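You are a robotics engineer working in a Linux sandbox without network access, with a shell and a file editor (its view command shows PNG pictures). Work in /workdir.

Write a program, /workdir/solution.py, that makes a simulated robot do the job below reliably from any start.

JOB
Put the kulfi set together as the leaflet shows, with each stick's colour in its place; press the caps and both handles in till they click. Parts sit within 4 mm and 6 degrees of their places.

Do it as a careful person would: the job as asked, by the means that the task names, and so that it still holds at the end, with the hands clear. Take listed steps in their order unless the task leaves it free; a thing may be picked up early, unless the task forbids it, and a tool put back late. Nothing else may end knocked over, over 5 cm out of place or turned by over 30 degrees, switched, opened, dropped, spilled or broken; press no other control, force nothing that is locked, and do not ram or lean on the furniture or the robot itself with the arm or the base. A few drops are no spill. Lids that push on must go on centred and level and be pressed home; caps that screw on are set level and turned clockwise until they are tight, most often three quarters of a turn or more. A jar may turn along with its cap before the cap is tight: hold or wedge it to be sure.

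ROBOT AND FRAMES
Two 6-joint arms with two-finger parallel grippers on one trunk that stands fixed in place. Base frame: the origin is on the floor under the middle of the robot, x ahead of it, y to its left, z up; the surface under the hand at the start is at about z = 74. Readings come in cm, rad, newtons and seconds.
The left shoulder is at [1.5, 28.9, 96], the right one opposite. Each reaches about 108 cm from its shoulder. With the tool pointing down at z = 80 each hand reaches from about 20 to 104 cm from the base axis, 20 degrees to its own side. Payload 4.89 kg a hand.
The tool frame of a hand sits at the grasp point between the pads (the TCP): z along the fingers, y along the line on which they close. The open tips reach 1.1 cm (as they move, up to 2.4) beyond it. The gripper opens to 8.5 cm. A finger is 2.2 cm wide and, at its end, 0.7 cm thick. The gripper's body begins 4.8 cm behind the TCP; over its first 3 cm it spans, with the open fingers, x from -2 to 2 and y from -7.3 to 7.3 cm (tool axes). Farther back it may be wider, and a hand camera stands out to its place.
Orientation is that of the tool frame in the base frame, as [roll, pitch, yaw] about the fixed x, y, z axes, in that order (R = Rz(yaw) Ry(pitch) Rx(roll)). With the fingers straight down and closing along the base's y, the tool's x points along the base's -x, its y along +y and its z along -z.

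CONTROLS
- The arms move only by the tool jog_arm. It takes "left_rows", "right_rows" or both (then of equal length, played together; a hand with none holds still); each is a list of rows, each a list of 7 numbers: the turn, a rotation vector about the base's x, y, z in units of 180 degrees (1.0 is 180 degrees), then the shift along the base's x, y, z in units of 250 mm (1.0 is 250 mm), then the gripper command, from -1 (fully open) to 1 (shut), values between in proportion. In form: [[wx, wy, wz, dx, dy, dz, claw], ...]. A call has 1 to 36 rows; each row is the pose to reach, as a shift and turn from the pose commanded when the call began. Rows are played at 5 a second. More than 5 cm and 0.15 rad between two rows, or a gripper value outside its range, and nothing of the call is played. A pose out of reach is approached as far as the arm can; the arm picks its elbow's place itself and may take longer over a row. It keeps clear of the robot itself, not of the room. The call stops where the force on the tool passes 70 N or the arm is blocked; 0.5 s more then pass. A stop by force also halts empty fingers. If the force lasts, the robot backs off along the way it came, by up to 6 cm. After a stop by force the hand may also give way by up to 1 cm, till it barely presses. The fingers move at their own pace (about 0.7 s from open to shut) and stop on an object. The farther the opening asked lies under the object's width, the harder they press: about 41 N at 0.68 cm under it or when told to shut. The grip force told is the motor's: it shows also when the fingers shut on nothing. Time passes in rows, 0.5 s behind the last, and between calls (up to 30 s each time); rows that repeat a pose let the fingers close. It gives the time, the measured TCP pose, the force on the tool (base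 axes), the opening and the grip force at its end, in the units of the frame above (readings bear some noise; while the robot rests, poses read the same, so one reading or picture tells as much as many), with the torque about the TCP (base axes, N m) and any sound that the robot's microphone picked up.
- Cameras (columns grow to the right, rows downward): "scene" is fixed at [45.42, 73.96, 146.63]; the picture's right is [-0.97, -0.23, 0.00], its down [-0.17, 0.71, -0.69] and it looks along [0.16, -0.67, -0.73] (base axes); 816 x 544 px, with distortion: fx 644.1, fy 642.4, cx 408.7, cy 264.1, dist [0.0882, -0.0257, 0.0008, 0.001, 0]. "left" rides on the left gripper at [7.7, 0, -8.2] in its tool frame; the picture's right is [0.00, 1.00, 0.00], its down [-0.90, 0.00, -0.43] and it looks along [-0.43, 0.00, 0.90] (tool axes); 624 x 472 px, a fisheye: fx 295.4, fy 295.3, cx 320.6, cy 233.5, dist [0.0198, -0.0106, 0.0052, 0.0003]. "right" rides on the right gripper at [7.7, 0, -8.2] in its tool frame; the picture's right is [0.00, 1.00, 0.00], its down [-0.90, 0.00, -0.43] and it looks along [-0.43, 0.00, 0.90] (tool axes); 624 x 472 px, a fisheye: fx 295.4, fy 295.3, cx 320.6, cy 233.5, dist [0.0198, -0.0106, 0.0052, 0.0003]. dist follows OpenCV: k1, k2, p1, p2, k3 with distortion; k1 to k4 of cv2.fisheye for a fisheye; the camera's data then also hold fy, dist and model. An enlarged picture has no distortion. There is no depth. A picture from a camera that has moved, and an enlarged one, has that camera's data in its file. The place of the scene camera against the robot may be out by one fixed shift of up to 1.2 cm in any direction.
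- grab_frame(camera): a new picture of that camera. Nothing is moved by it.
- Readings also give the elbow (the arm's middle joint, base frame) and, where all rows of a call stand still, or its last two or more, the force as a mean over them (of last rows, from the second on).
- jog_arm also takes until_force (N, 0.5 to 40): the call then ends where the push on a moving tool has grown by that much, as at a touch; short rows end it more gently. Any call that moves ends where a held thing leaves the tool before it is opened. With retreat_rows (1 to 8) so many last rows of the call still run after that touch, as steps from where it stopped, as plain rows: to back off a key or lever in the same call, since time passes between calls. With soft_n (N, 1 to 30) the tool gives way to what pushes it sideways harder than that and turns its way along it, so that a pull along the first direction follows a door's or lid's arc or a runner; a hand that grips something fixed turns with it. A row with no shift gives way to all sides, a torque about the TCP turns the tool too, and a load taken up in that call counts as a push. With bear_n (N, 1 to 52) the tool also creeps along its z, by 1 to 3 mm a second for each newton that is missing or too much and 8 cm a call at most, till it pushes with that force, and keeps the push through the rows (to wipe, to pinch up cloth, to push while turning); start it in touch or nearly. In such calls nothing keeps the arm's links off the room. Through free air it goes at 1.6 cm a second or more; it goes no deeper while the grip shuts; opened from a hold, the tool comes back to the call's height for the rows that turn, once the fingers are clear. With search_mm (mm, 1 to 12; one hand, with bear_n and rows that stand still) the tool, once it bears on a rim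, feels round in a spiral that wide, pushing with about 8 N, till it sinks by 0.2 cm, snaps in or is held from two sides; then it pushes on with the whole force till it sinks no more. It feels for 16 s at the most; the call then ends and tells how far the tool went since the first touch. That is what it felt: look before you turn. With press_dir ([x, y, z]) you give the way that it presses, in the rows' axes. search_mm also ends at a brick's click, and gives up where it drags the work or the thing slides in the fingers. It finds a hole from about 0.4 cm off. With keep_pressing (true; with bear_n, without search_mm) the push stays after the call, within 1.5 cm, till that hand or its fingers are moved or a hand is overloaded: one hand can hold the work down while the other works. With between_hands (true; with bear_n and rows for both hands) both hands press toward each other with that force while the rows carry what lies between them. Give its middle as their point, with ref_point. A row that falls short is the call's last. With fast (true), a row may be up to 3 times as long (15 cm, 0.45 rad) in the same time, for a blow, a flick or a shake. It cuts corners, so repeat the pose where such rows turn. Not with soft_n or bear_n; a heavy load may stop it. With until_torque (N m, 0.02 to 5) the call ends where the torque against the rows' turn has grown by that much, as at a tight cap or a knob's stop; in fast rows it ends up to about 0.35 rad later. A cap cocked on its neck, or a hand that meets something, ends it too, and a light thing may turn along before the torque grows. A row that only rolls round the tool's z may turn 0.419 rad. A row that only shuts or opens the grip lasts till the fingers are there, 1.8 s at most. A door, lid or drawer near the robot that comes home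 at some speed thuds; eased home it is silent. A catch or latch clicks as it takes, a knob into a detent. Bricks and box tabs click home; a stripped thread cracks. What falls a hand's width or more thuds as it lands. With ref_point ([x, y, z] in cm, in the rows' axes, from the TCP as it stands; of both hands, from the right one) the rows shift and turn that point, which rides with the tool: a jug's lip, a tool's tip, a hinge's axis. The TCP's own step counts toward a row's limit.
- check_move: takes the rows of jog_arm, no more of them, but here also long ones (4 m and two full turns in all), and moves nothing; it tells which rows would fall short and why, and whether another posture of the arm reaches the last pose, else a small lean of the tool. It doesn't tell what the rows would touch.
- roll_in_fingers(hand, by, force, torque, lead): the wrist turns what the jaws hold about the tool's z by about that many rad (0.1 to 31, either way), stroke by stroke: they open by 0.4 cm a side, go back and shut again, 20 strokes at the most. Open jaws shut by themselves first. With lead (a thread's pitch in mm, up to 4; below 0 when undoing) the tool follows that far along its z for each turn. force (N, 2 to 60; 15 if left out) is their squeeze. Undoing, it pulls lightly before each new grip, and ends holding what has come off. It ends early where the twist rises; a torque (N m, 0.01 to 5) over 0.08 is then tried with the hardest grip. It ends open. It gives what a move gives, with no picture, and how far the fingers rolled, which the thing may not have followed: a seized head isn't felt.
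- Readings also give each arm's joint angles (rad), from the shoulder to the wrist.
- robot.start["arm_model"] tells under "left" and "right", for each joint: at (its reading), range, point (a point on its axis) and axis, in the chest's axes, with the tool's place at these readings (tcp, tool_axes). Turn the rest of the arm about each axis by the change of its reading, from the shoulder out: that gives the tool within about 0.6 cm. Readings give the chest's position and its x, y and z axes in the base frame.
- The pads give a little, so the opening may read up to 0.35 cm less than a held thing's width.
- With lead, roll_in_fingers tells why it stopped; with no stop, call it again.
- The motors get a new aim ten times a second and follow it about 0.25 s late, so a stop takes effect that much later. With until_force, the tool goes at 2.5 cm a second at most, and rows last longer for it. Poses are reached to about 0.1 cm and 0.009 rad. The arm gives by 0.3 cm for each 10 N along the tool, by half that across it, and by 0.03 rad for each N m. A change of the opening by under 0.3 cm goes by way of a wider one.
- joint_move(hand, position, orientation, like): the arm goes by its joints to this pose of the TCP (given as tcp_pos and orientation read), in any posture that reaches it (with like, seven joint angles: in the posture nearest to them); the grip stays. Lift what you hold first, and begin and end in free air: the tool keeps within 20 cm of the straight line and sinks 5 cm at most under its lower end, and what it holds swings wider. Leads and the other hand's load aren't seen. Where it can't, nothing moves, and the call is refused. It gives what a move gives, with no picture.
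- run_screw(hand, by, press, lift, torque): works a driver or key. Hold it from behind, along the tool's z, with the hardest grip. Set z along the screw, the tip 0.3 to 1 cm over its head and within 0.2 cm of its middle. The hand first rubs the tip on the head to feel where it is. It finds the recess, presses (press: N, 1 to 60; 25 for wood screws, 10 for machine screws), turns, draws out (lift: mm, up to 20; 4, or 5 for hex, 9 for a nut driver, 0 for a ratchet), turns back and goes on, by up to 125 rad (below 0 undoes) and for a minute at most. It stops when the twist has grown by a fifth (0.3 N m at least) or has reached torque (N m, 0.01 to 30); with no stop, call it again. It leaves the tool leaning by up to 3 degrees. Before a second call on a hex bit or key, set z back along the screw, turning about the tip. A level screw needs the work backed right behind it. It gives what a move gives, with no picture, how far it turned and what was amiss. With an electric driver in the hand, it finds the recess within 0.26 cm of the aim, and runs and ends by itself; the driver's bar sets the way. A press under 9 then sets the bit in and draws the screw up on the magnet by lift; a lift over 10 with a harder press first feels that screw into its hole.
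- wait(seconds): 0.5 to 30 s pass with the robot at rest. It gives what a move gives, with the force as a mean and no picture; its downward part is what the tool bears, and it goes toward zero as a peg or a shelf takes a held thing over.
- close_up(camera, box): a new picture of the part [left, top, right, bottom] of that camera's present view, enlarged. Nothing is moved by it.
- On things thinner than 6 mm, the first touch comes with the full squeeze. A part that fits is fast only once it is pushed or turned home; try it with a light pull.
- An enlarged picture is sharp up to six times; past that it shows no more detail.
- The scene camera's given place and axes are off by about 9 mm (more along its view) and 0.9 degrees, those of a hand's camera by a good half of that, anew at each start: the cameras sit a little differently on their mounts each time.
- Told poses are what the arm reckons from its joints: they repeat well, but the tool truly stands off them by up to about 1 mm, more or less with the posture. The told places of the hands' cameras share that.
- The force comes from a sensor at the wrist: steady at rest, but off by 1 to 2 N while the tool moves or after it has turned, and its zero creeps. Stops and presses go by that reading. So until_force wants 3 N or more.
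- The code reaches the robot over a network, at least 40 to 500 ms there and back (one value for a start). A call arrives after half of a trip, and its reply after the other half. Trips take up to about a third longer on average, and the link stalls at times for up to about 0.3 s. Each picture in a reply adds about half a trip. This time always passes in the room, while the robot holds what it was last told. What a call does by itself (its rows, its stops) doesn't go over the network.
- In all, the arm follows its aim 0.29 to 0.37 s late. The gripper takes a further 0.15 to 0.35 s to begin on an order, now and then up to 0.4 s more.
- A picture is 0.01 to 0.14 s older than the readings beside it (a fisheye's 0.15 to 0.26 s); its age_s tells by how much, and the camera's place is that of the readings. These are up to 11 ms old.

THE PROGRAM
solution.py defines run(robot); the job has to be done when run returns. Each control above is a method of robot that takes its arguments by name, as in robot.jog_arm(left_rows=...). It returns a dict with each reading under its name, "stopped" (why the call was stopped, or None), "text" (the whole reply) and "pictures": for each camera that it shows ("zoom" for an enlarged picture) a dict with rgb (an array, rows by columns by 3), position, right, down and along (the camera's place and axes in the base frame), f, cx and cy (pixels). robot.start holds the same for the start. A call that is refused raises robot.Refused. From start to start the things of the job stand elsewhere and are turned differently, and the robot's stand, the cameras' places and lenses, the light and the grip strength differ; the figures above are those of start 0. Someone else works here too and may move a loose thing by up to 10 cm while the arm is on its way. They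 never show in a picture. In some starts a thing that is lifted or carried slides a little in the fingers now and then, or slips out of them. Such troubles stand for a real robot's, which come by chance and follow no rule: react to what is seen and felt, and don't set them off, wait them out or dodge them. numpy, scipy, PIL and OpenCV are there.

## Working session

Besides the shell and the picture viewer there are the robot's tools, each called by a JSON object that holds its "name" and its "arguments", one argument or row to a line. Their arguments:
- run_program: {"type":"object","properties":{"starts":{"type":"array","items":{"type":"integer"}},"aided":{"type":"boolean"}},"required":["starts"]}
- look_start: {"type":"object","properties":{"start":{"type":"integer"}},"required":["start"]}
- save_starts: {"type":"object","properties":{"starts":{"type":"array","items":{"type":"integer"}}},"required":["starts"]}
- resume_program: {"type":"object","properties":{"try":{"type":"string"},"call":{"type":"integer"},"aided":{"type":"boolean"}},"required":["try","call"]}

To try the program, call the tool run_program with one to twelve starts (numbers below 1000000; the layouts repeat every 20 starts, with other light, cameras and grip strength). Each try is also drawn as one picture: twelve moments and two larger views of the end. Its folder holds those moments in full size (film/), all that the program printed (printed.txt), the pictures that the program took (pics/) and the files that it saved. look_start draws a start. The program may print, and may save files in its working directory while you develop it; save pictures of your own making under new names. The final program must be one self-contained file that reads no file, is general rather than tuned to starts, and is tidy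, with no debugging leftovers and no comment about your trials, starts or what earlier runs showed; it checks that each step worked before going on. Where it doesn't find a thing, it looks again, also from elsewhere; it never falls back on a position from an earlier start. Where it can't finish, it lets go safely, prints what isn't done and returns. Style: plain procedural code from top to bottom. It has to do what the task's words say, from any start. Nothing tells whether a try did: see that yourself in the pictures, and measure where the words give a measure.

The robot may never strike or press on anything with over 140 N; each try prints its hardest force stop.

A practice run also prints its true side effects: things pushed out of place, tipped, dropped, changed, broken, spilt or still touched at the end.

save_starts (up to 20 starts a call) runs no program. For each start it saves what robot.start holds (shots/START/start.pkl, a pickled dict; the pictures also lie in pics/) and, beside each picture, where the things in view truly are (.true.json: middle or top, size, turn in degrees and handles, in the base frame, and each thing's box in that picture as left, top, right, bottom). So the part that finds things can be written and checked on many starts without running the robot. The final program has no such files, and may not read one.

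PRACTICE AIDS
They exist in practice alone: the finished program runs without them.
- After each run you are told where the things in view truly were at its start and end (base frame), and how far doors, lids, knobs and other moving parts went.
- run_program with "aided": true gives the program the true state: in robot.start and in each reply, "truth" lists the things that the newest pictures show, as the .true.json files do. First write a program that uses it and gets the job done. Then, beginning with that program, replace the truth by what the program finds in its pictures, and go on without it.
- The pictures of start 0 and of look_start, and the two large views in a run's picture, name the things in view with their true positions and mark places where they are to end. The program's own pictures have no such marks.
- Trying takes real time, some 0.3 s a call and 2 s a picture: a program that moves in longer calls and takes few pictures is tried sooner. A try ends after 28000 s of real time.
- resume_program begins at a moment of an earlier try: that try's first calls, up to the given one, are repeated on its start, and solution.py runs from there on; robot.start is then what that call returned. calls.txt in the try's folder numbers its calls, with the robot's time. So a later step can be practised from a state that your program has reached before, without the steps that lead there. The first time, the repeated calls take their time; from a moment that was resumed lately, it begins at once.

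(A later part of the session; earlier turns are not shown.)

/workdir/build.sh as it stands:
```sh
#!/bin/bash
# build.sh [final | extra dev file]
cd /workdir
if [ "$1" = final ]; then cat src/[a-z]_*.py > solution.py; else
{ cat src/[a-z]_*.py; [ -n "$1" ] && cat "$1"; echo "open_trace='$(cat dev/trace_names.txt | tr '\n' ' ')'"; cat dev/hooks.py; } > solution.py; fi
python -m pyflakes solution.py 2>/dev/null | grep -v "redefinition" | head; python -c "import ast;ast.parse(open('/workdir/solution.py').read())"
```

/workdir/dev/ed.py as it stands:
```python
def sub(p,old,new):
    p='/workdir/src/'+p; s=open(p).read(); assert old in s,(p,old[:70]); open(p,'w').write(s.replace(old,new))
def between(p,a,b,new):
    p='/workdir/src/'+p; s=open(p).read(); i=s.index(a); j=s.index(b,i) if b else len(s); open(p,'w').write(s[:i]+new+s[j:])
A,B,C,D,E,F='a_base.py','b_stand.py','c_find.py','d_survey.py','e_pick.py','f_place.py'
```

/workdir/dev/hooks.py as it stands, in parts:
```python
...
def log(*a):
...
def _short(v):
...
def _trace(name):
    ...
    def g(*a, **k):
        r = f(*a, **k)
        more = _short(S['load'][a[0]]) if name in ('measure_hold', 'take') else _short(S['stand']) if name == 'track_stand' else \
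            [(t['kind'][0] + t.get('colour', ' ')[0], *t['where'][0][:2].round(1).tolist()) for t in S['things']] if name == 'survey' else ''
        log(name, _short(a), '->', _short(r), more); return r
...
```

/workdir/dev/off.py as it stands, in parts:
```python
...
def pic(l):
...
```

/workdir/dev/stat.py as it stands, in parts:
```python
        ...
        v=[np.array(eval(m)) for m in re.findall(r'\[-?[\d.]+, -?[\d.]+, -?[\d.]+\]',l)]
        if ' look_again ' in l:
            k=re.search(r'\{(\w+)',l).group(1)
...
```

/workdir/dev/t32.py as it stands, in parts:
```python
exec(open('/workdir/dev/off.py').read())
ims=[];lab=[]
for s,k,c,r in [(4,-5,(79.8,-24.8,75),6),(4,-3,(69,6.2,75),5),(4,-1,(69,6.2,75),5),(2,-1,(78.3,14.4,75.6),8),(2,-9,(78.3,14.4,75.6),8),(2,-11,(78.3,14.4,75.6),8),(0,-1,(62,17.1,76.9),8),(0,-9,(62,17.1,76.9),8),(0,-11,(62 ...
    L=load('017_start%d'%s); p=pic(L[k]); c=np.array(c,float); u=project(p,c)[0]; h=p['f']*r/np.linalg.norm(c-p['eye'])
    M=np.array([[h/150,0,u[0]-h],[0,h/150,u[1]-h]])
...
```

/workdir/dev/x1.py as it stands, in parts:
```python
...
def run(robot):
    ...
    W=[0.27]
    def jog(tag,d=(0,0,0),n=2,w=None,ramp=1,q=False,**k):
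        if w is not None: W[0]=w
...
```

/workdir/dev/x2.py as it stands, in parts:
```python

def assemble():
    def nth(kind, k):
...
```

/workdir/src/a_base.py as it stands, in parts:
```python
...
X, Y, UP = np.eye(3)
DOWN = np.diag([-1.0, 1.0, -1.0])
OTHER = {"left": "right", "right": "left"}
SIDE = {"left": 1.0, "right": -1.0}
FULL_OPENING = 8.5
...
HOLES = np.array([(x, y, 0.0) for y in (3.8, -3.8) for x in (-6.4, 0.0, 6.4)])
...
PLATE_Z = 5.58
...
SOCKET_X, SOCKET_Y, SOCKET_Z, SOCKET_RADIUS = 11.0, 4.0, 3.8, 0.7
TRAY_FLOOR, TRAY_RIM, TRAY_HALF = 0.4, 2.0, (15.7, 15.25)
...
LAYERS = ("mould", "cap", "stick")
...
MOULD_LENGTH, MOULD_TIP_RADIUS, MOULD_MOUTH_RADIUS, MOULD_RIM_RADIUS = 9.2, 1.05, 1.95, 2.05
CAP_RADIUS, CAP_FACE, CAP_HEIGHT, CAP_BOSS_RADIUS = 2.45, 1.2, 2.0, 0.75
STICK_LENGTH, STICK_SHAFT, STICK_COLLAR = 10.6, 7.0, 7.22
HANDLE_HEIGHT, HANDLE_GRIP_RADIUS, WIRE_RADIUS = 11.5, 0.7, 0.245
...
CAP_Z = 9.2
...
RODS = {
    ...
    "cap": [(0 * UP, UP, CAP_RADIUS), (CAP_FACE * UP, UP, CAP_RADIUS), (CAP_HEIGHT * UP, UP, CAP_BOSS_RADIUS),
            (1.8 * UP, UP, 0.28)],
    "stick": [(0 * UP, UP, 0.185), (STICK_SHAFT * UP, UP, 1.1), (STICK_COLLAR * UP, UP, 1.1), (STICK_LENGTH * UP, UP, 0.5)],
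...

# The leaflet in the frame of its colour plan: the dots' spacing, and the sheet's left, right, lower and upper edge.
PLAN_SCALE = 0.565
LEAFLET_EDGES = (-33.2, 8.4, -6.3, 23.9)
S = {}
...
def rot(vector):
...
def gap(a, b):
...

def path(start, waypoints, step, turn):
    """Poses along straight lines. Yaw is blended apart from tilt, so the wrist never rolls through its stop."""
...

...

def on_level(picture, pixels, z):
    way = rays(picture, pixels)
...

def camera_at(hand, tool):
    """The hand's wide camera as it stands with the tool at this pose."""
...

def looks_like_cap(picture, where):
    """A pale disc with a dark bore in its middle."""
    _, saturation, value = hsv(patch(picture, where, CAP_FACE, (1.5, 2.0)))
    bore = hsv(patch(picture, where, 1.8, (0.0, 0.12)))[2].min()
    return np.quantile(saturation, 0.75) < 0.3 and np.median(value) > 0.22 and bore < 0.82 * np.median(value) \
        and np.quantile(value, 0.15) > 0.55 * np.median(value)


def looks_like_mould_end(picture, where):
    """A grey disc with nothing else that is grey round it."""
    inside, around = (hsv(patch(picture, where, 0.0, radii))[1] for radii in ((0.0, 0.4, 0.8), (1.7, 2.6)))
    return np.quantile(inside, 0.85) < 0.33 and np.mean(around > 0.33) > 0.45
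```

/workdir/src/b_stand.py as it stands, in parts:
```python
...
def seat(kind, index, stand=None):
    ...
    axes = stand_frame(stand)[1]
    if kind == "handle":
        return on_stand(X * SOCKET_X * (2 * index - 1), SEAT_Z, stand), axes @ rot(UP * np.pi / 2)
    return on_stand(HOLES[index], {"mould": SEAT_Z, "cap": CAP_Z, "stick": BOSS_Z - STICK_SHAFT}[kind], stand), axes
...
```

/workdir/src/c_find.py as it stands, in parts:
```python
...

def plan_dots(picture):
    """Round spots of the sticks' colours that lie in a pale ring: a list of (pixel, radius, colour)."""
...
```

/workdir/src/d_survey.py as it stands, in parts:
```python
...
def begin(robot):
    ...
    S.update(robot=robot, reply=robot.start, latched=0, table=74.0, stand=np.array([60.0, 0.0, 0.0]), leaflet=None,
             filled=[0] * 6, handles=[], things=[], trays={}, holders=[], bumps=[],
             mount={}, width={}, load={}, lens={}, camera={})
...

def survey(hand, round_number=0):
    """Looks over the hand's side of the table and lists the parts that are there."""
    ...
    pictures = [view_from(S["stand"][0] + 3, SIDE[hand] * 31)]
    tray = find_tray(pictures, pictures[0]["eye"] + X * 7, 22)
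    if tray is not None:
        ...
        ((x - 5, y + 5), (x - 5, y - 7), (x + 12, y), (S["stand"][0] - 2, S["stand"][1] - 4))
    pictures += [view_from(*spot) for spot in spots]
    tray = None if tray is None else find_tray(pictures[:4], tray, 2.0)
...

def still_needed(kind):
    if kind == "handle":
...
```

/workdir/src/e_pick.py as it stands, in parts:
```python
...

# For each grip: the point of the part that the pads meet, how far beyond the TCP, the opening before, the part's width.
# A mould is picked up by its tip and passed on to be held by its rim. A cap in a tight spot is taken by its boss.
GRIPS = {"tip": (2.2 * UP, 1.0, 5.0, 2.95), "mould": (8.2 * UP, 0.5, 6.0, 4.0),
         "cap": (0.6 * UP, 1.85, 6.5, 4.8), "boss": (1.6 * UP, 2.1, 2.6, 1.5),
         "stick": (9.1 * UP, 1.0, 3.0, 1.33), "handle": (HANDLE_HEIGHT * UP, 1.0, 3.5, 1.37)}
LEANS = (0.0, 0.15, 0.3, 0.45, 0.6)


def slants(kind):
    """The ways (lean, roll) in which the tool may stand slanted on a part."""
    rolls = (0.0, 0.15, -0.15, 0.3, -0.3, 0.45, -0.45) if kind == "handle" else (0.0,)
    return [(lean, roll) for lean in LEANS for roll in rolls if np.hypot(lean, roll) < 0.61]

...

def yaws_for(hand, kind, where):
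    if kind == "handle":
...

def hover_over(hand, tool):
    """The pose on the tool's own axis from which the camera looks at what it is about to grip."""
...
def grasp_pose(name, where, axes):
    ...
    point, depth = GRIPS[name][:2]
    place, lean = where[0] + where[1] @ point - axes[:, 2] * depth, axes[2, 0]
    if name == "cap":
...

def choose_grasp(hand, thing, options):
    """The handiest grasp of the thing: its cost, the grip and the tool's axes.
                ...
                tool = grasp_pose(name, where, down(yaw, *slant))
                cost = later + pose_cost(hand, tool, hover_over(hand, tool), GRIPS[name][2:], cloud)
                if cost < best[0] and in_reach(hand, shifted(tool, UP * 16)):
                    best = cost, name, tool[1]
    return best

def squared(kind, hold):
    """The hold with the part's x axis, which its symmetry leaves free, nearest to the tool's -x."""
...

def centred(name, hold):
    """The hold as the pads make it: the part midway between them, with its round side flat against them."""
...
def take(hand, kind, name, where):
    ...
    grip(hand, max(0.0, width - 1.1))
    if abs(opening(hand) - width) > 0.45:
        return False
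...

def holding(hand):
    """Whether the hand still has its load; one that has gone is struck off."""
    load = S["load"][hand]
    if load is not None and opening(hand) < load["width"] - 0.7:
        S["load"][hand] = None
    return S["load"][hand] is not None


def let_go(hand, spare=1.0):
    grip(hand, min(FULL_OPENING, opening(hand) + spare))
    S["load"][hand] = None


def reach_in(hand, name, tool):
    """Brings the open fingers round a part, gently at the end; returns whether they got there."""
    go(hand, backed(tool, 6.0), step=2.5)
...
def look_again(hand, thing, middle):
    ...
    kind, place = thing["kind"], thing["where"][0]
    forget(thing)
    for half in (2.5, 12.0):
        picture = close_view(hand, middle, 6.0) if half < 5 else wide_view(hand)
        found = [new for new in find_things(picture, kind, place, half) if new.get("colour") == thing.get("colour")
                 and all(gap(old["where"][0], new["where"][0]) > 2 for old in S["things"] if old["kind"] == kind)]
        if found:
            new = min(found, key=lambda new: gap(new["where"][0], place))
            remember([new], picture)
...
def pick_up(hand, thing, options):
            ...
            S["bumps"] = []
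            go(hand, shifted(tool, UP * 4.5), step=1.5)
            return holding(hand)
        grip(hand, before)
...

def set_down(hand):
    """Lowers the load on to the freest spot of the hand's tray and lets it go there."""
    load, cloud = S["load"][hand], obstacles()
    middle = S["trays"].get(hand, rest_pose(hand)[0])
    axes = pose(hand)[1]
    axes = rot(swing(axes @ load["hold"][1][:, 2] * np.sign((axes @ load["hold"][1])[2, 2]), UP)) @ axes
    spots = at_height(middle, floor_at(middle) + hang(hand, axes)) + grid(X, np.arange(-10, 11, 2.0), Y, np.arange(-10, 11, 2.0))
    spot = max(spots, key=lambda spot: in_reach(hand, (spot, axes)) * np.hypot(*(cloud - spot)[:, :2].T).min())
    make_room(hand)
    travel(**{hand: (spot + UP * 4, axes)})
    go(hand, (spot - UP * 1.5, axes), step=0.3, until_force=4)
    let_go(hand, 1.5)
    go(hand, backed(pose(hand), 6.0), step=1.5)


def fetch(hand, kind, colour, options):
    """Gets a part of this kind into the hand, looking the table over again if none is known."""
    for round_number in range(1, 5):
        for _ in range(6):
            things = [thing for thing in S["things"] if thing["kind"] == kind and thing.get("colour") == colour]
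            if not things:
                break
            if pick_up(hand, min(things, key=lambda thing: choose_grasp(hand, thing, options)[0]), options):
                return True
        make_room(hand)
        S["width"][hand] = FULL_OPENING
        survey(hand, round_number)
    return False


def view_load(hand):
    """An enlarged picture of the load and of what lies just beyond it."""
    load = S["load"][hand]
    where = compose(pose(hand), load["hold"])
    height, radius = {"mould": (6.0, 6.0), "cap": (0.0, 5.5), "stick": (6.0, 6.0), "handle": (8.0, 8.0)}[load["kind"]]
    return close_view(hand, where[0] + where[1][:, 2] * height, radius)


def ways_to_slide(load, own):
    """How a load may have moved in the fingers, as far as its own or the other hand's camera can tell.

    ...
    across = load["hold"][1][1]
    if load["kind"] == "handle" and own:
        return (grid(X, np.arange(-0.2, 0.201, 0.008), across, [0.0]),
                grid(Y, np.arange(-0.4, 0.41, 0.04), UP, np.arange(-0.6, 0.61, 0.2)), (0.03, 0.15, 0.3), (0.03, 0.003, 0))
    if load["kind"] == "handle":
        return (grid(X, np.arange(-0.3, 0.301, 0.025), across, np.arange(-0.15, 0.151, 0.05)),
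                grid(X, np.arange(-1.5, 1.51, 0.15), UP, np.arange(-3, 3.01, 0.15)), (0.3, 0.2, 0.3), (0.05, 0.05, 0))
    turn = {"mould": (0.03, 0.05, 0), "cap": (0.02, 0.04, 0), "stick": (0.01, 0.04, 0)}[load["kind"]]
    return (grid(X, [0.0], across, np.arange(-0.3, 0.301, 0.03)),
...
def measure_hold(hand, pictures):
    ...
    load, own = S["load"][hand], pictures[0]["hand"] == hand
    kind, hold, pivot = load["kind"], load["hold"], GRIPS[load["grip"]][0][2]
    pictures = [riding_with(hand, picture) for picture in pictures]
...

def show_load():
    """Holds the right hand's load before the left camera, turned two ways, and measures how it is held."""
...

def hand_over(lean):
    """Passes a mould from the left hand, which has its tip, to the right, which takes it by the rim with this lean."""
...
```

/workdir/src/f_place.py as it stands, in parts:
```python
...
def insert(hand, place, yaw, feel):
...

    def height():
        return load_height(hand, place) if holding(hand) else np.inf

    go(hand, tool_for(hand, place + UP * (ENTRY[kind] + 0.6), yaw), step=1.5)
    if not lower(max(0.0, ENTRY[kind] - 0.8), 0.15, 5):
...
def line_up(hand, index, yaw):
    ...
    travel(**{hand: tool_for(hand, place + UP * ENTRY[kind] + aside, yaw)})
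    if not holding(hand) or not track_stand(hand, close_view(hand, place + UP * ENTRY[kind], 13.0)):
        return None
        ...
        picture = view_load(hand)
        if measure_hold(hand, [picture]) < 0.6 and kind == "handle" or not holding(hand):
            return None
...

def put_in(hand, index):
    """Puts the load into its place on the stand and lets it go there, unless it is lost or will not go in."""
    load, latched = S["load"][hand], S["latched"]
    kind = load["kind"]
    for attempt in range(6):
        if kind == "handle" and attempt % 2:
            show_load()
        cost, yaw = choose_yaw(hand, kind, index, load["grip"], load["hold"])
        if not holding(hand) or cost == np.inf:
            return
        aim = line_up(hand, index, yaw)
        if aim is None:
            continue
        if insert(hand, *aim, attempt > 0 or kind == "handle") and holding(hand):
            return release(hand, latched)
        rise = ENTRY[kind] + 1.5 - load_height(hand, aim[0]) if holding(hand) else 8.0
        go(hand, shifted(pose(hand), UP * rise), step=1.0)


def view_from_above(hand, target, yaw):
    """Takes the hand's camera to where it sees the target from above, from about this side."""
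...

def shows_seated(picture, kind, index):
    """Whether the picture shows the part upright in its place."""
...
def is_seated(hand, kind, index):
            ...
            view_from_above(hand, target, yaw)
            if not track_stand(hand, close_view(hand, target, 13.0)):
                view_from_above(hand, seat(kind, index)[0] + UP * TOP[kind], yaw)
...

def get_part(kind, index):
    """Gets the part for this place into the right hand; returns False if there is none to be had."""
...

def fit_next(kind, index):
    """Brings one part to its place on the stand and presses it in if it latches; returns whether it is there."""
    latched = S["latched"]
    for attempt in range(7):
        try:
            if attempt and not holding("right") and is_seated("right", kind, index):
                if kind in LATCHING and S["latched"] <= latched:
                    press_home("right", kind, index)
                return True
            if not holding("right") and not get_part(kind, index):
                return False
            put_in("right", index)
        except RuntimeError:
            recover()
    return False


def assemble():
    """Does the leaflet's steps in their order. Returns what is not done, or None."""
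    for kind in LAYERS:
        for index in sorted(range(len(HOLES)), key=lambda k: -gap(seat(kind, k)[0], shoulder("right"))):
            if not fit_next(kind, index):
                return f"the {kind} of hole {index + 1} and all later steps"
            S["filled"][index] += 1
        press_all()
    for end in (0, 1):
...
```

View /workdir/v/a.jpg

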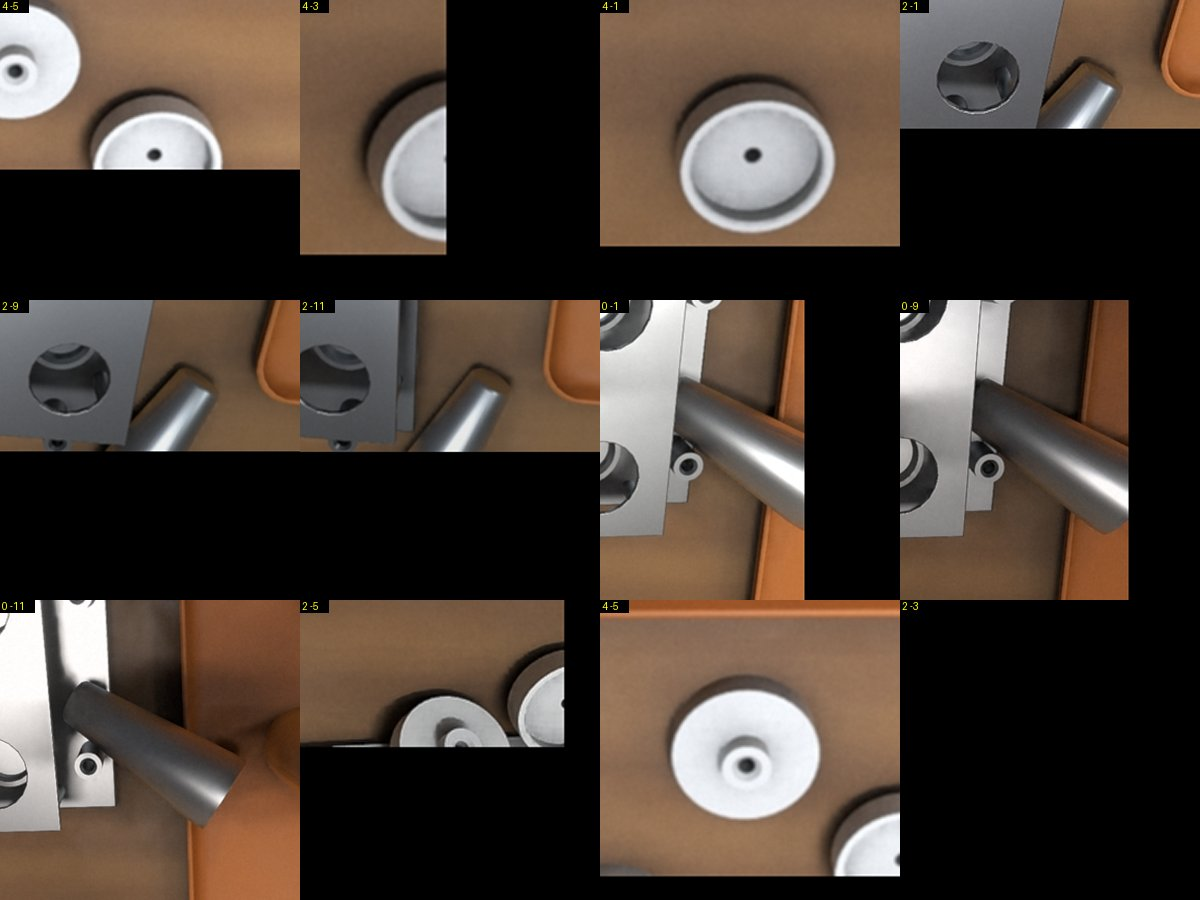

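```bash
cd /workdir && cat > dev/p40.py <<'E'
exec(open('/workdir/dev/ed.py').read())
# ---- base
sub(A,'''CAP_RADIUS, CAP_FACE, CAP_HEIGHT, CAP_BOSS_RADIUS = 2.45, 1.2, 2.0, 0.75''','''CAP_RADIUS, CAP_INNER_RADIUS, CAP_FACE, CAP_HEIGHT, CAP_BOSS_RADIUS = 2.45, 2.1, 1.2, 2.0, 0.75''')
sub(A,'''            (1.8 * UP, UP, 0.28)],''','''            (1.8 * UP, UP, 0.28), (0 * UP, UP, CAP_INNER_RADIUS)],''')
sub(A,'''
# The leaflet in the frame''','''
# The height of each part's middle on it, and the ways it may come to rest: its axis' slope and its middle's height.
MIDDLE = {"mould": 4.6, "cap": 1.0, "stick": 5.3, "handle": 7.0}
RESTS = {"mould": ((0.117, 1.58), (np.pi / 2, 4.6), (-np.pi / 2, 4.6)),
         "cap": ((np.pi / 2, 1.0), (-np.pi / 2, 1.0), (-1.15, 1.2)),
         "stick": ((-0.157, 1.38), (0.128, 0.88)), "handle": ((0.04, 0.52),)}

# The leaflet in the frame''')
between(A,'def jog(','def path(','''def holding(hand):
    return S["load"][hand] is not None


def jog(**arguments):
    """Plays rows. If a part slips out of the fingers, the place is noted and the step is broken off."""
    S["reply"] = listen(S["robot"].jog_arm(**arguments))
    for hand, load in S["load"].items():
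        if load is not None and opening(hand) < load["width"] - min(0.7, load["width"] / 2):
            S["load"][hand], S["lost"] = None, pose(hand)[0]
            raise RuntimeError("a part slipped out of the fingers")
    return S["reply"]


''')
between(A,'def on_level(','def camera_at(','')
between(A,'def looks_like_cap(','def looks_like_mould_end','''def looks_like_cap(picture, where):
    """A pale disc with a dark bore in its middle, and without the inner rim that its underside has."""
    _, saturation, value = hsv(patch(picture, where, CAP_FACE, (1.5, 2.0)))
    bore = hsv(patch(picture, where, 1.8, (0.0, 0.12)))[2].min()
    rim = placed(circle(UP * CAP_FACE, CAP_INNER_RADIUS), *where)
    edges, _, clear, scale = nearest_edges(picture, rim, 0.15)
    hollow = np.mean(clear * (np.linalg.norm(edges - project(picture, rim[:, :3]), axis=1) < 0.15 * scale))
    return np.quantile(saturation, 0.75) < 0.3 and np.median(value) > 0.22 and bore < 0.82 * np.median(value) \\
        and np.quantile(value, 0.15) > 0.55 * np.median(value) and hollow < 0.45


''')
# ---- find
sub(C,'''def plan_dots(picture):''','''def middle_of(thing):
    return thing["where"][0] + thing["where"][1][:, 2] * MIDDLE[thing["kind"]]


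def fit_stray(pictures, thing, reaches):
    """A fallen part with its pose refined in the pictures; its share is 0 if its colour is wrong."""
    kind = thing["kind"]
    where, share = fit_part(pictures, kind, thing["where"], (0.4, 0.4, 0.4), (0.1, 0.1, 0.1 * (kind == "handle")), reaches,
                            pivot=MIDDLE[kind])
    core = circle(UP * 0.6, 1.4, 16) if kind == "cap" else np.vstack([segment(*rod[:2]) for rod in RODS[kind][:1 + 2 * (kind == "stick")]])
    colours = np.vstack([colour_at(picture, placed(core, *where)[:, :3]) for picture in pictures])
    name = "blue" if kind == "handle" else thing.get("colour")
    right = coloured(colours, name) if name else hsv(colours)[1] < (0.3 if kind == "cap" else 0.45)
    return {**thing, "where": where, "share": share * (right.mean() > 0.45)}


def find_strays(pictures, kind, colour, centre, half):
    """What may be fallen parts, resting in any way on the level of centre."""
    found, above = [], UP * 60 + Y * 0.1
    for slope, height in RESTS[kind]:
        axes = frame(X * np.cos(slope) + UP * np.sin(slope), Y)
        rest = UP * height - axes[:, 2] * MIDDLE[kind], axes
        outline = part_outline(kind, rest, above)
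        outline = outline[~hidden_by_part(above, outline[:, :3], kind, rest, -0.015) & (np.abs(outline[:, 5]) < 0.6)]
        outline[:, 2] = np.round(outline[:, 2] / 0.7) * 0.7
        yaws = np.arange(0, 2 * np.pi, 0.07 if abs(slope) < 1 else 0.5 if abs(slope) < 1.5 else 7)
        for picture in pictures:
            score, yaw, places = match(picture, outline, centre, half, 0.2, yaws)
            for index in peaks(score, 0.3, 5, 8):
                where = compose((places[index], rot(UP * yaw[index])), rest)
                found.append(fit_stray(pictures, {"kind": kind, "where": where, "colour": colour}, (0.6, 0.4, 0.3, 0.2, 0.1)))
    return [thing for thing in found if thing["share"] > 0.3]


def plan_dots(picture):''')
# ---- survey
sub(D,'holders=[], bumps=[],','holders=[], bumps=[], lost=None,')
between(D,'def survey(','    tray = find_tray(pictures, pictures[0]','''def overview(hand, x, y):
    """A wide picture from high over this place, or from as near to there as the hand gets."""
    goal = np.array([np.clip(x, 42, 85), y, S["table"] + 30]), DOWN
    while not in_reach(hand, goal):
        goal = shifted(goal, unit(rest_pose(hand)[0] - goal[0]))
    travel(**{hand: goal})
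    return wide_view(hand)


def view_from_above(hand, target, yaw):
    """Takes the hand's camera to where it sees the target from above, from about this side."""
    poses = [viewpoint(hand, target, 22, down(yaw * turn, lean)) for turn in (1.0, 0.5, 0.0) for lean in (0.0, 0.2, 0.4, 0.6)]
    poses = [(at_height(place, max(place[2], safe_height(hand, axes))), axes) for place, axes in poses]
    travel(**{hand: next((goal for goal in poses if in_reach(hand, goal)), poses[-1])})


def survey(hand, round_number=0):
    """Looks over the hand's side of the table and lists the parts that are there."""
    kinds = ("mould",) if hand == "left" else ("cap", "stick", "handle")
    forget(*[thing for thing in S["things"] if thing["kind"] in kinds])
    offset = 5 * heading(2.4 * round_number)[:2] * (round_number > 0)
    pictures = [overview(hand, *offset + (min(S["stand"][0] + 3, 82), SIDE[hand] * 31))]
''')
sub(D,'pictures += [view_from(*spot) for spot in spots]','pictures += [overview(hand, *offset + spot) for spot in spots]')
sub(D,'''def still_needed(kind):''','''def is_listed(thing):
    """Whether this is a part that is on the list already, or one in the set."""
    known = S["things"] + [{"kind": kind, "where": seat(kind, index)} for kind, index in seated_parts()]
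    return any(old["kind"] == thing["kind"] and np.linalg.norm(middle_of(old) - middle_of(thing)) < 2.5 for old in known)


def look_for(kind, colour, place):
    """Looks round a place for a part that is not on the list, standing or fallen; returns whether one was found."""
    hand = "left" if place[1] > S["stand"][1] + 6 else "right"
    make_room(hand)
    S["width"][hand] = FULL_OPENING
    pictures = [overview(hand, place[0] - 1, place[1] + side) for side in (-7, 7)]
    for picture in pictures:
        standing = [thing for thing in find_things(picture, kind, place, 16) if thing.get("colour") == colour and not is_listed(thing)]
        if standing:
            remember(standing, picture)
            return True
    guesses = find_strays(pictures, kind, colour, at_height(place, S["table"] + TRAY_FLOOR / 2), 18)
    for z in (PLATE_Z, CAP_Z + CAP_FACE)[:1 + (kind != "mould")] if on_stand_area(place, 10) else ():
        guesses += [thing for thing in find_strays(pictures, kind, colour, on_stand(np.zeros(3), z), 12)
                    if on_stand_area(middle_of(thing))]
    guesses = [thing for thing in guesses if not is_listed(thing) and not on_leaflet(pictures[0], middle_of(thing) - UP)]
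    for _ in range(4):
        if not guesses:
            break
        middle, pictures = middle_of(max(guesses, key=lambda thing: thing["share"])), []
        for yaw in (-0.7, 0.7):
            view_from_above(hand, middle, yaw)
            pictures.append(close_view(hand, middle, MIDDLE[kind] + 3))
        thing = max((fit_stray(pictures, thing, (0.5, 0.3, 0.2, 0.15, 0.1, 0.1)) for thing in guesses
                     if gap(middle_of(thing), middle) < 2), key=lambda thing: thing["share"])
        if thing["share"] > 0.5 and not is_listed(thing):
            S["things"].append({**thing, "stray": True, "merit": 0.0})
            return True
        guesses = [thing for thing in guesses if gap(middle_of(thing), middle) >= 2]
    return False


def still_needed(kind):''')
between(F,'def view_from_above(','def shows_seated','')
# ---- pick
between(E,'# For each grip:','LEANS =','''# For each grip: the point of the part that the pads meet, how far beyond the TCP, the opening before, the part's width.
# The right hand puts a part in by its top, with the grip that is named after the part; a cap in a tight spot is taken
# by its boss. A part that stands upside down or lies is picked up by the left hand and passed on.
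GRIPS = {"mould": (8.2 * UP, 0.5, 6.0, 4.0), "cap": (0.6 * UP, 1.85, 6.5, 4.8), "boss": (1.6 * UP, 2.1, 2.6, 1.5),
         "stick": (9.1 * UP, 1.0, 3.0, 1.33), "handle": (HANDLE_HEIGHT * UP, 1.0, 3.5, 1.37),
         "tip": (2.2 * UP, 1.0, 5.0, 2.95), "underside": (0.6 * UP, 1.5, 6.5, 4.8),
         "flank": (2.6 * UP, 1.4, 4.6, 2.9), "waist": (4.4 * UP, 1.3, 5.0, 3.3),
         "shaft": (5.0 * UP, 1.95, 1.8, 0.45), "point": (2.8 * UP, 2.0, 1.8, 0.45),
         "leg": (6.5 * UP + SOCKET_Y * X, 2.0, 1.8, 0.45), "other leg": (6.5 * UP - SOCKET_Y * X, 2.0, 1.8, 0.45)}
UPSIDE_DOWN_GRIPS = {"mould": ("tip",), "cap": ("underside",)}
LYING_GRIPS = {"mould": ("flank", "waist"), "stick": ("shaft", "point"), "handle": ("leg", "other leg")}
''')
between(E,'def yaws_for(','def hover_over','''def is_lying(where):
    return abs(where[1][2, 2]) < 0.7


def yaws_for(hand, kind, where):
    """The yaws at which the tool can grip the part: along it if it lies, along a handle's bar, else any."""
    if kind == "handle" or is_lying(where):
        return [yaw for yaw in bearing(where[1][:, 2 * is_lying(where)]) + np.pi * np.arange(-2, 3) if abs(yaw) < 3.1]
    return [yaw for yaw in bearing(where[0] - shoulder(hand)) + 0.13 * np.arange(-19, 20) if abs(yaw) < 3.0]


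''')
between(E,'    place, lean = where[0]','def choose_grasp','''    place, up = where[0] + where[1] @ point - axes[:, 2] * depth, where[1][:, 2]
    lean = axes[:, 0] @ up
    if name == "cap":
        place = place + up * 1.1 * abs(lean)
    if name == "boss":
        along = min(0.8, 3 * abs(lean))
        place = place + axes[:, 0] * along * np.sign(lean) + up * (1.1 - along) * abs(lean)
    return place, axes


def can_pass_on(hand, hold):
    """Whether a part that the hand holds this way has its top free for the right hand, clear of the camera."""
    return hand == "left" and hold[1][0, 2] < 0.7


''')
sub(E,'''GRIPS[name][2:], cloud)
                if cost <''','''GRIPS[name][2:], cloud)
                cost += 4 * (where[1][2, 2] < 0.7 and not can_pass_on(hand, compose(inverse(tool), where)))
                if cost <''')
between(E,'def squared(','def centred','''def plan_pick(thing, options):
    """The cost of picking a thing up, the hand for that and its grips, given the options for an upright part."""
    kind, where = thing["kind"], thing["where"]
    if where[1][2, 2] >= 0.7:
        return choose_grasp("right", thing, options)[0], "right", options
    names = (LYING_GRIPS if is_lying(where) else UPSIDE_DOWN_GRIPS).get(kind, ())
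    grips = {(name, lean, 0.0): 0.0 for name in names for lean in LEANS[:1 if is_lying(where) else 3]}
    hands = OTHER if thing.get("stray") else ("left",)
    return min(((choose_grasp(hand, thing, grips)[0], hand, grips) for hand in hands), key=lambda plan: plan[0])


def squared(kind, hold):
    """The hold with the part's x axis, which its symmetry leaves free, nearest to the tool's -x."""
    x = np.cross(Y, hold[1][:, 2]) if kind != "handle" else hold[1][:, 0] * (-1 if hold[1][0, 0] > 0 else 1)
    return hold[0], frame(hold[1][:, 2], x)


''')
sub(E,'abs(opening(hand) - width) > 0.45:','abs(opening(hand) - width) > min(0.45, 0.7 * width):')
between(E,'def holding(hand)','def let_go','')
sub(E,'''    grip(hand, min(FULL_OPENING, opening(hand) + spare))
    S["load"][hand] = None
''','''    S["load"][hand] = None
    grip(hand, min(FULL_OPENING, opening(hand) + spare))
''')
sub(E,'''    forget(thing)
    for half in (2.5, 12.0):''','''    forget(thing)
    if thing.get("stray"):
        where, share = fit_part([close_view(hand, middle, 7.0)], kind, thing["where"], (0.1, 0.1, 0.1), (0.02, 0.02, 0),
                                (0.3, 0.2, 0.1), pivot=MIDDLE[kind])
        S["things"] += [{**thing, "where": where}] * (share > 0.3)
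        return S["things"][-1] if share > 0.3 else None
    for half in (2.5, 12.0):''')
sub(E,'''        if kind == "handle":
            axes = rot(UP''','''        if name == "handle":
            axes = rot(UP''')
sub(E,'''            go(hand, shifted(tool, UP * 4.5), step=1.5)
            return holding(hand)''','''            go(hand, shifted(tool, UP * 4.5), step=1.5)
            return True''')
between(E,'def set_down(','def view_load','''def set_down(hand):
    """Lowers the load on to the freest spot of the moulds' tray, which both hands reach, and lets it go there."""
    hold, cloud = S["load"][hand]["hold"], obstacles()
    middle = S["trays"].get("left", rest_pose("left")[0])
    axes = down(1.2)
    if not is_lying(hold):
        axes = rot(swing(axes @ hold[1][:, 2] * np.sign((axes @ hold[1])[2, 2]), UP)) @ axes
    steps = np.arange(-8, 9, 2.0)
    spots = at_height(middle, floor_at(middle) + finger_reach(opening(hand))) + grid(X, steps, Y, steps)
    spot = max(spots, key=lambda spot: in_reach(hand, (spot + UP * 25, axes)) * np.hypot(*(cloud - spot)[:, :2].T).min())
    make_room(hand)
    travel(**{hand: (at_height(spot, floor_at(spot) + hang(hand, axes) + 2), axes)})
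    go(hand, (spot - UP, axes), step=0.2, until_force=4)
    let_go(hand, 1.5)
    S["lost"] = spot
    go(hand, shifted(pose(hand), UP * 6.0), step=1.5)


def listed(kind, colour):
    return [thing for thing in S["things"] if thing["kind"] == kind and thing.get("colour") == colour]


def find_part(kind, colour):
    """Looks for a part that was lost, and all over the table if none of this kind is on the list."""
    if S["lost"] is not None:
        place, S["lost"] = S["lost"], None
        look_for(kind, colour, place)
    hand = "left" if kind == "mould" else "right"
    for round_number in (1, 2, 3):
        if listed(kind, colour):
            break
        make_room(hand)
        S["width"][hand] = FULL_OPENING
        survey(hand, round_number)
        for ahead, side in ((0, 0), (0, 26), (12, 14), (-14, 14), (12, 42), (-14, 42), (12, -14), (-14, -14), (0, -32)):
            place = at_height(S["stand"], S["table"]) + X * ahead + Y * side * SIDE[hand] + 4 * heading(2.4 * round_number)
            if round_number > 1 and not listed(kind, colour):
                look_for(kind, colour, place)
    return listed(kind, colour)


''')
sub(E,'''    if load["kind"] == "handle" and own:''','''    if load["grip"] == "handle" and own:''')
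sub(E,'''    if load["kind"] == "handle":
        return (grid''','''    if load["grip"] == "handle":
        return (grid''')
sub(E,'''"stick": (0.01, 0.04, 0)}[load["kind"]]''','''"stick": (0.01, 0.04, 0)}.get(load["kind"])''')
between(E,'    kind, hold, pivot = load["kind"]','def show_load','''    kind, hold, pivot, by_bar = load["kind"], load["hold"], GRIPS[load["grip"]][0][2], load["grip"] == "handle"
    pictures = [riding_with(hand, picture) for picture in pictures]
    turns, shifts, shift, turn = ways_to_slide(load, own)
    best = fit_part(pictures, kind, hold, np.minimum(shift, (0.2, 0.2, 0.1)), turn, (0.4, 0.25, 0.15, 0.1), pivot=pivot)
    if best[1] < 0.85 or by_bar:
        to_beat = best[1] + 0.06 * (not by_bar)
        for start in search_part(pictures, kind, [turned(hold, vector, pivot) for vector in turns], shifts, 5):
            other = fit_part(pictures, kind, start, shift, turn, (0.2, 0.15, 0.1, 0.06, 0.06), pivot=pivot)
            if other[1] > to_beat:
                best, to_beat = other, other[1]
    if best[1] > (0.6 if by_bar else 0.4):
        load["hold"] = squared(kind, centred("handle", best[0]) if by_bar and not own else best[0])
    return best[1]


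''')
between(E,'def hand_over(',None,'''def hand_over(slant):
    """Passes the left hand's load to the right hand, which takes it by its top with this slant."""
    load, way = S["load"]["left"], heading(-0.96)
    kind, hold = load["kind"], load["hold"]
    meeting = np.array([59.7, -2.5, S["table"] + 28])
    axes = down(bearing(way)) if is_lying(hold) else frame(way, np.cross(way, UP))
    axes = rot(swing(axes @ hold[1][:, 2], way)) @ axes
    giver = meeting - axes @ (hold[0] + hold[1] @ GRIPS[kind][0]), axes

    def taker(where):
        sides = (where[1][:, 0], -where[1][:, 0]) if kind == "handle" else (-UP,)
        tools = [grasp_pose(kind, where, frame(where[1][:, 2], side) @ down(0.0, *slant)) for side in sides]
        return min(tools, key=lambda tool: abs(swing_and_yaw(tool[1])[1]))

    standby = backed(taker(compose(giver, hold)), 11.5)
    S["width"]["right"] = GRIPS[kind][2]
    travel(right=(standby[0], down(-0.5)))
    travel(left=giver, right=standby)
    for _ in range(3):
        middle = middle_of({"kind": kind, "where": compose(giver, load["hold"])}) + 2.5 * way * (kind != "cap")
        measure_hold("left", [close_view(hand, middle, 6.5) for hand in ("right", "left")[:1 + is_lying(hold)]])
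        where = compose(pose("left"), load["hold"])
        if reach_in("right", kind, taker(where)) and take("right", kind, kind, where):
            let_go("left", 2.5)
            break
        grip("right", GRIPS[kind][2])
        go("right", standby)
    go("left", backed(giver, 9.0))
    place, axes = pose("right")[0], down(-0.3, *slant)
    move({"left": [rest_pose("left")], "right": [(at_height(place, max(place[2], safe_height("right", axes))), axes)]})


def get_part(kind, colour, options):
    """Gets a part of this kind into the right hand, held by its top; returns False if there is none to be had."""
    for _ in range(10):
        if not holding("left"):
            plans = [(*plan_pick(thing, options), thing) for thing in find_part(kind, colour)]
            if not plans:
                break
            _, hand, grips, thing = min(plans, key=lambda plan: plan[0] - 20 * on_stand_area(middle_of(plan[3])))
            if thing.get("stray"):
                make_room(hand)
            if not pick_up(hand, thing, grips):
                continue
            if grips is options:
                return True
            if not can_pass_on(hand, S["load"][hand]["hold"]):
                set_down(hand)
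                continue
        hand_over(min((key for key in options if key[0] == kind), key=options.get)[1:])
        if holding("right"):
            return True
        set_down("left")
    return False
''')
# ---- place
between(F,'    def height():','    go(hand, tool_for(hand, place + UP * (ENTRY[kind] + 0.6)','''    def height():
        return load_height(hand, place)

''')
sub(F,'''    if not holding(hand) or not track_stand(hand''','''    if not track_stand(hand''')
sub(F,''' < 0.6 and kind == "handle" or not holding(hand):''',''' < 0.6 and kind == "handle":''')
between(F,'def put_in(','def shows_seated','''def put_in(hand, index):
    """Puts the load into its place on the stand and lets it go there; returns False if it will not go in."""
    load, latched = S["load"][hand], S["latched"]
    kind = load["kind"]
    for attempt in range(6):
        if kind == "handle" and attempt % 2:
            show_load()
        cost, yaw = choose_yaw(hand, kind, index, load["grip"], load["hold"])
        aim = line_up(hand, index, yaw) if cost < np.inf else None
        if aim is None:
            continue
        if insert(hand, *aim, attempt > 0 or kind == "handle"):
            release(hand, latched)
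            return True
        go(hand, shifted(pose(hand), UP * (ENTRY[kind] + 1.5 - load_height(hand, aim[0]))), step=1.0)
    return False


''')
between(F,'def get_part(','def assemble','''def fit_next(kind, index):
    """Brings one part to its place on the stand and presses it in if it latches; returns whether it is there."""
    colour = S["plan"][index] if kind == "stick" else None
    latched, stopped = S["latched"], False
    for attempt in range(7):
        try:
            if stopped:
                recover()
            stopped = False
            if attempt and not holding("right") and is_seated("right", kind, index):
                if kind in LATCHING and S["latched"] <= latched:
                    press_home("right", kind, index)
                S["lost"] = None
                return True
            if not holding("right") and not get_part(kind, colour, hold_costs(kind, index)):
                return False
            S["lost"] = seat(kind, index)[0]
            if not put_in("right", index):
                set_down("right")
        except RuntimeError:
            stopped = True
    return False


''')
E
python dev/p40.py && python dev/lint.py && cat > dev/t33.py <<'E'
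exec(open('/workdir/dev/off.py').read())
def hol(picture,where):
    rim = placed(circle(UP * CAP_FACE, CAP_INNER_RADIUS), *where)
    edges, _, clear, scale = nearest_edges(picture, rim, 0.15)
    return np.mean(clear * (np.linalg.norm(edges - project(picture, rim[:, :3]), axis=1) < 0.15 * scale)),scale
old=looks_like_cap; R=[]
def looks_like_cap(p,w):
    _, saturation, value = hsv(patch(p, w, CAP_FACE, (1.5, 2.0))); bore = hsv(patch(p, w, 1.8, (0.0, 0.12)))[2].min()
    if np.quantile(saturation, 0.75) < 0.3 and np.median(value) > 0.22 and bore < 0.82 * np.median(value) and np.quantile(value, 0.15) > 0.55 * np.median(value): R.append((*hol(p,w),*w[0][:2]))
    return old(p,w)
for run in ['016_start6','016_start11','016_start14','016_start15','016_start30','016_start37','016_start38','016_start39']:
    R.clear()
    for l in load(run):
        if 'survey' in l['who'] and l['pic']['hand']=='right': p=pic(l); find_caps(p,p['eye']+X*10,36)
        if 'look_again' in l['who'] and l['S']['filled'].count(0)==0 and min(l['S']['filled'])==1: p=pic(l); find_caps(p,at_height(p['tools']['right'][0],74),8)
    A=np.array(R); print(run,len(A),'far max',np.sort(A[A[:,1]<15,0])[-4:].round(2),'near max',np.sort(A[A[:,1]>=15,0])[-3:].round(2))
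for s,ks,cs in [(4,range(-8,0),[(79.8,-24.8),(69,6.2)]),(2,range(-8,0),[(83,-6.5)]),(1,range(-8,0),[(101.6,-22.6)])]:
    L=load('017_start%d'%s)
    for k in ks:
        p=pic(L[k]); R.clear()
        for c in cs: find_caps(p,np.array([*c,74.]),2.5)
        if R: print(s,k,np.round(R,2).tolist())
E
python dev/t33.py
```

```text
unused globals ['WIRE_RADIUS']
lines 1952 longest 139
016_start6 32 far max [0.02 0.02 0.02 0.03] near max [0.01 0.02 0.04]
016_start11 30 far max [0.03 0.03 0.04 0.06] near max [0.02 0.04 0.06]
016_start14 31 far max [0.   0.   0.09 0.34] near max [0.02 0.03 0.06]
016_start15 31 far max [0.   0.   0.   0.01] near max [0.   0.01 0.04]
016_start30 33 far max [0.02 0.02 0.03 0.47] near max [0.   0.   0.01]
016_start37 33 far max [0.02 0.02 0.03 0.03] near max [0.02 0.03 0.04]
016_start38 71 far max [0.   0.   0.   0.06] near max [0.02 0.04 0.05]
016_start39 32 far max [0.01 0.01 0.03 0.25] near max [0.   0.01 0.02]
```

```bash
cd /workdir && cat > dev/x3.py <<'E'

_QUOTA = {'mould': 2, 'cap': 2, 'stick': 2, 'handle': 2}; _RNG = []
_jog0 = jog
def jog(**a):
    if not _RNG: _RNG.append(np.random.default_rng(int(sum(S['robot'].start['left_tcp_pos']) * 100) + _SEED))
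    rng = _RNG[0]
    for hand in OTHER:
        load, rows = S['load'][hand], a.get(hand + '_rows')
        if load and rows and all(k.endswith('_rows') for k in a) and len(rows) > 4 and not holding(OTHER[hand]) and _QUOTA[load['kind']] \
                and np.hypot(*rows[-1][3:5]) > 0.2 and rng.random() < (0.35 if load['kind'] == 'mould' else 0.8):
            _QUOTA[load['kind']] -= 1
            k = int(rng.integers(1, max(2, len(rows) - 3)))
            b = {key: [list(r) for r in v[:k + 4]] for key, v in a.items()}
            for r in b[hand + '_rows'][k:]: r[6] = float(np.clip(1 - 2 * (load['width'] + 2.5) / 8.5, -1, 1))
            r = S['robot'].jog_arm(**b); S['reply'] = r
            log('DROP', hand, load['kind'], load['grip'], 'row', k, 'of', len(rows), r[hand + '_tcp_pos'], r.get('heard'))
            S['robot'].wait(seconds=1.0)
            _jog0(**{hand + '_rows': [[0.0] * 6 + [claw(hand)]] * 3})
    return _jog0(**a)

def assemble():
    holes = sorted(range(len(HOLES)), key=lambda k: -gap(seat('cap', k)[0], shoulder("right")))[1:3]
    for kind in LAYERS:
        for index in list(holes):
            if fit_next(kind, index): S["filled"][index] += 1
            else: holes.remove(index); print('FAILED', kind); S['lost'] = None
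    for end in (0, 1):
        if fit_next("handle", end): S["handles"].append(end)
        else: print('FAILED handle')
    return 'test latched %d' % S['latched']
_SEED = 1
E
echo "survey look_again take pick_up measure_hold hand_over insert put_in shows_seated press_home recover set_down fit_next line_up reach_in look_for get_part" > dev/trace_names.txt
python - <<'E'
p='/workdir/dev/hooks.py'; s=open(p).read()
s=s.replace("""if name == 'survey' else ''""","""if name == 'survey' else _short(S['things'][-1]) if name == 'look_for' and r else ''""")
s=s.replace("""        r = f(*a, **k)
        more""","""        try: r = f(*a, **k)
        except RuntimeError as e:
            log(name, 'RAISED', str(e)[:150]); raise
        more""")
open(p,'w').write(s)
E
./build.sh dev/x3.py
```

```text
(no output)
```

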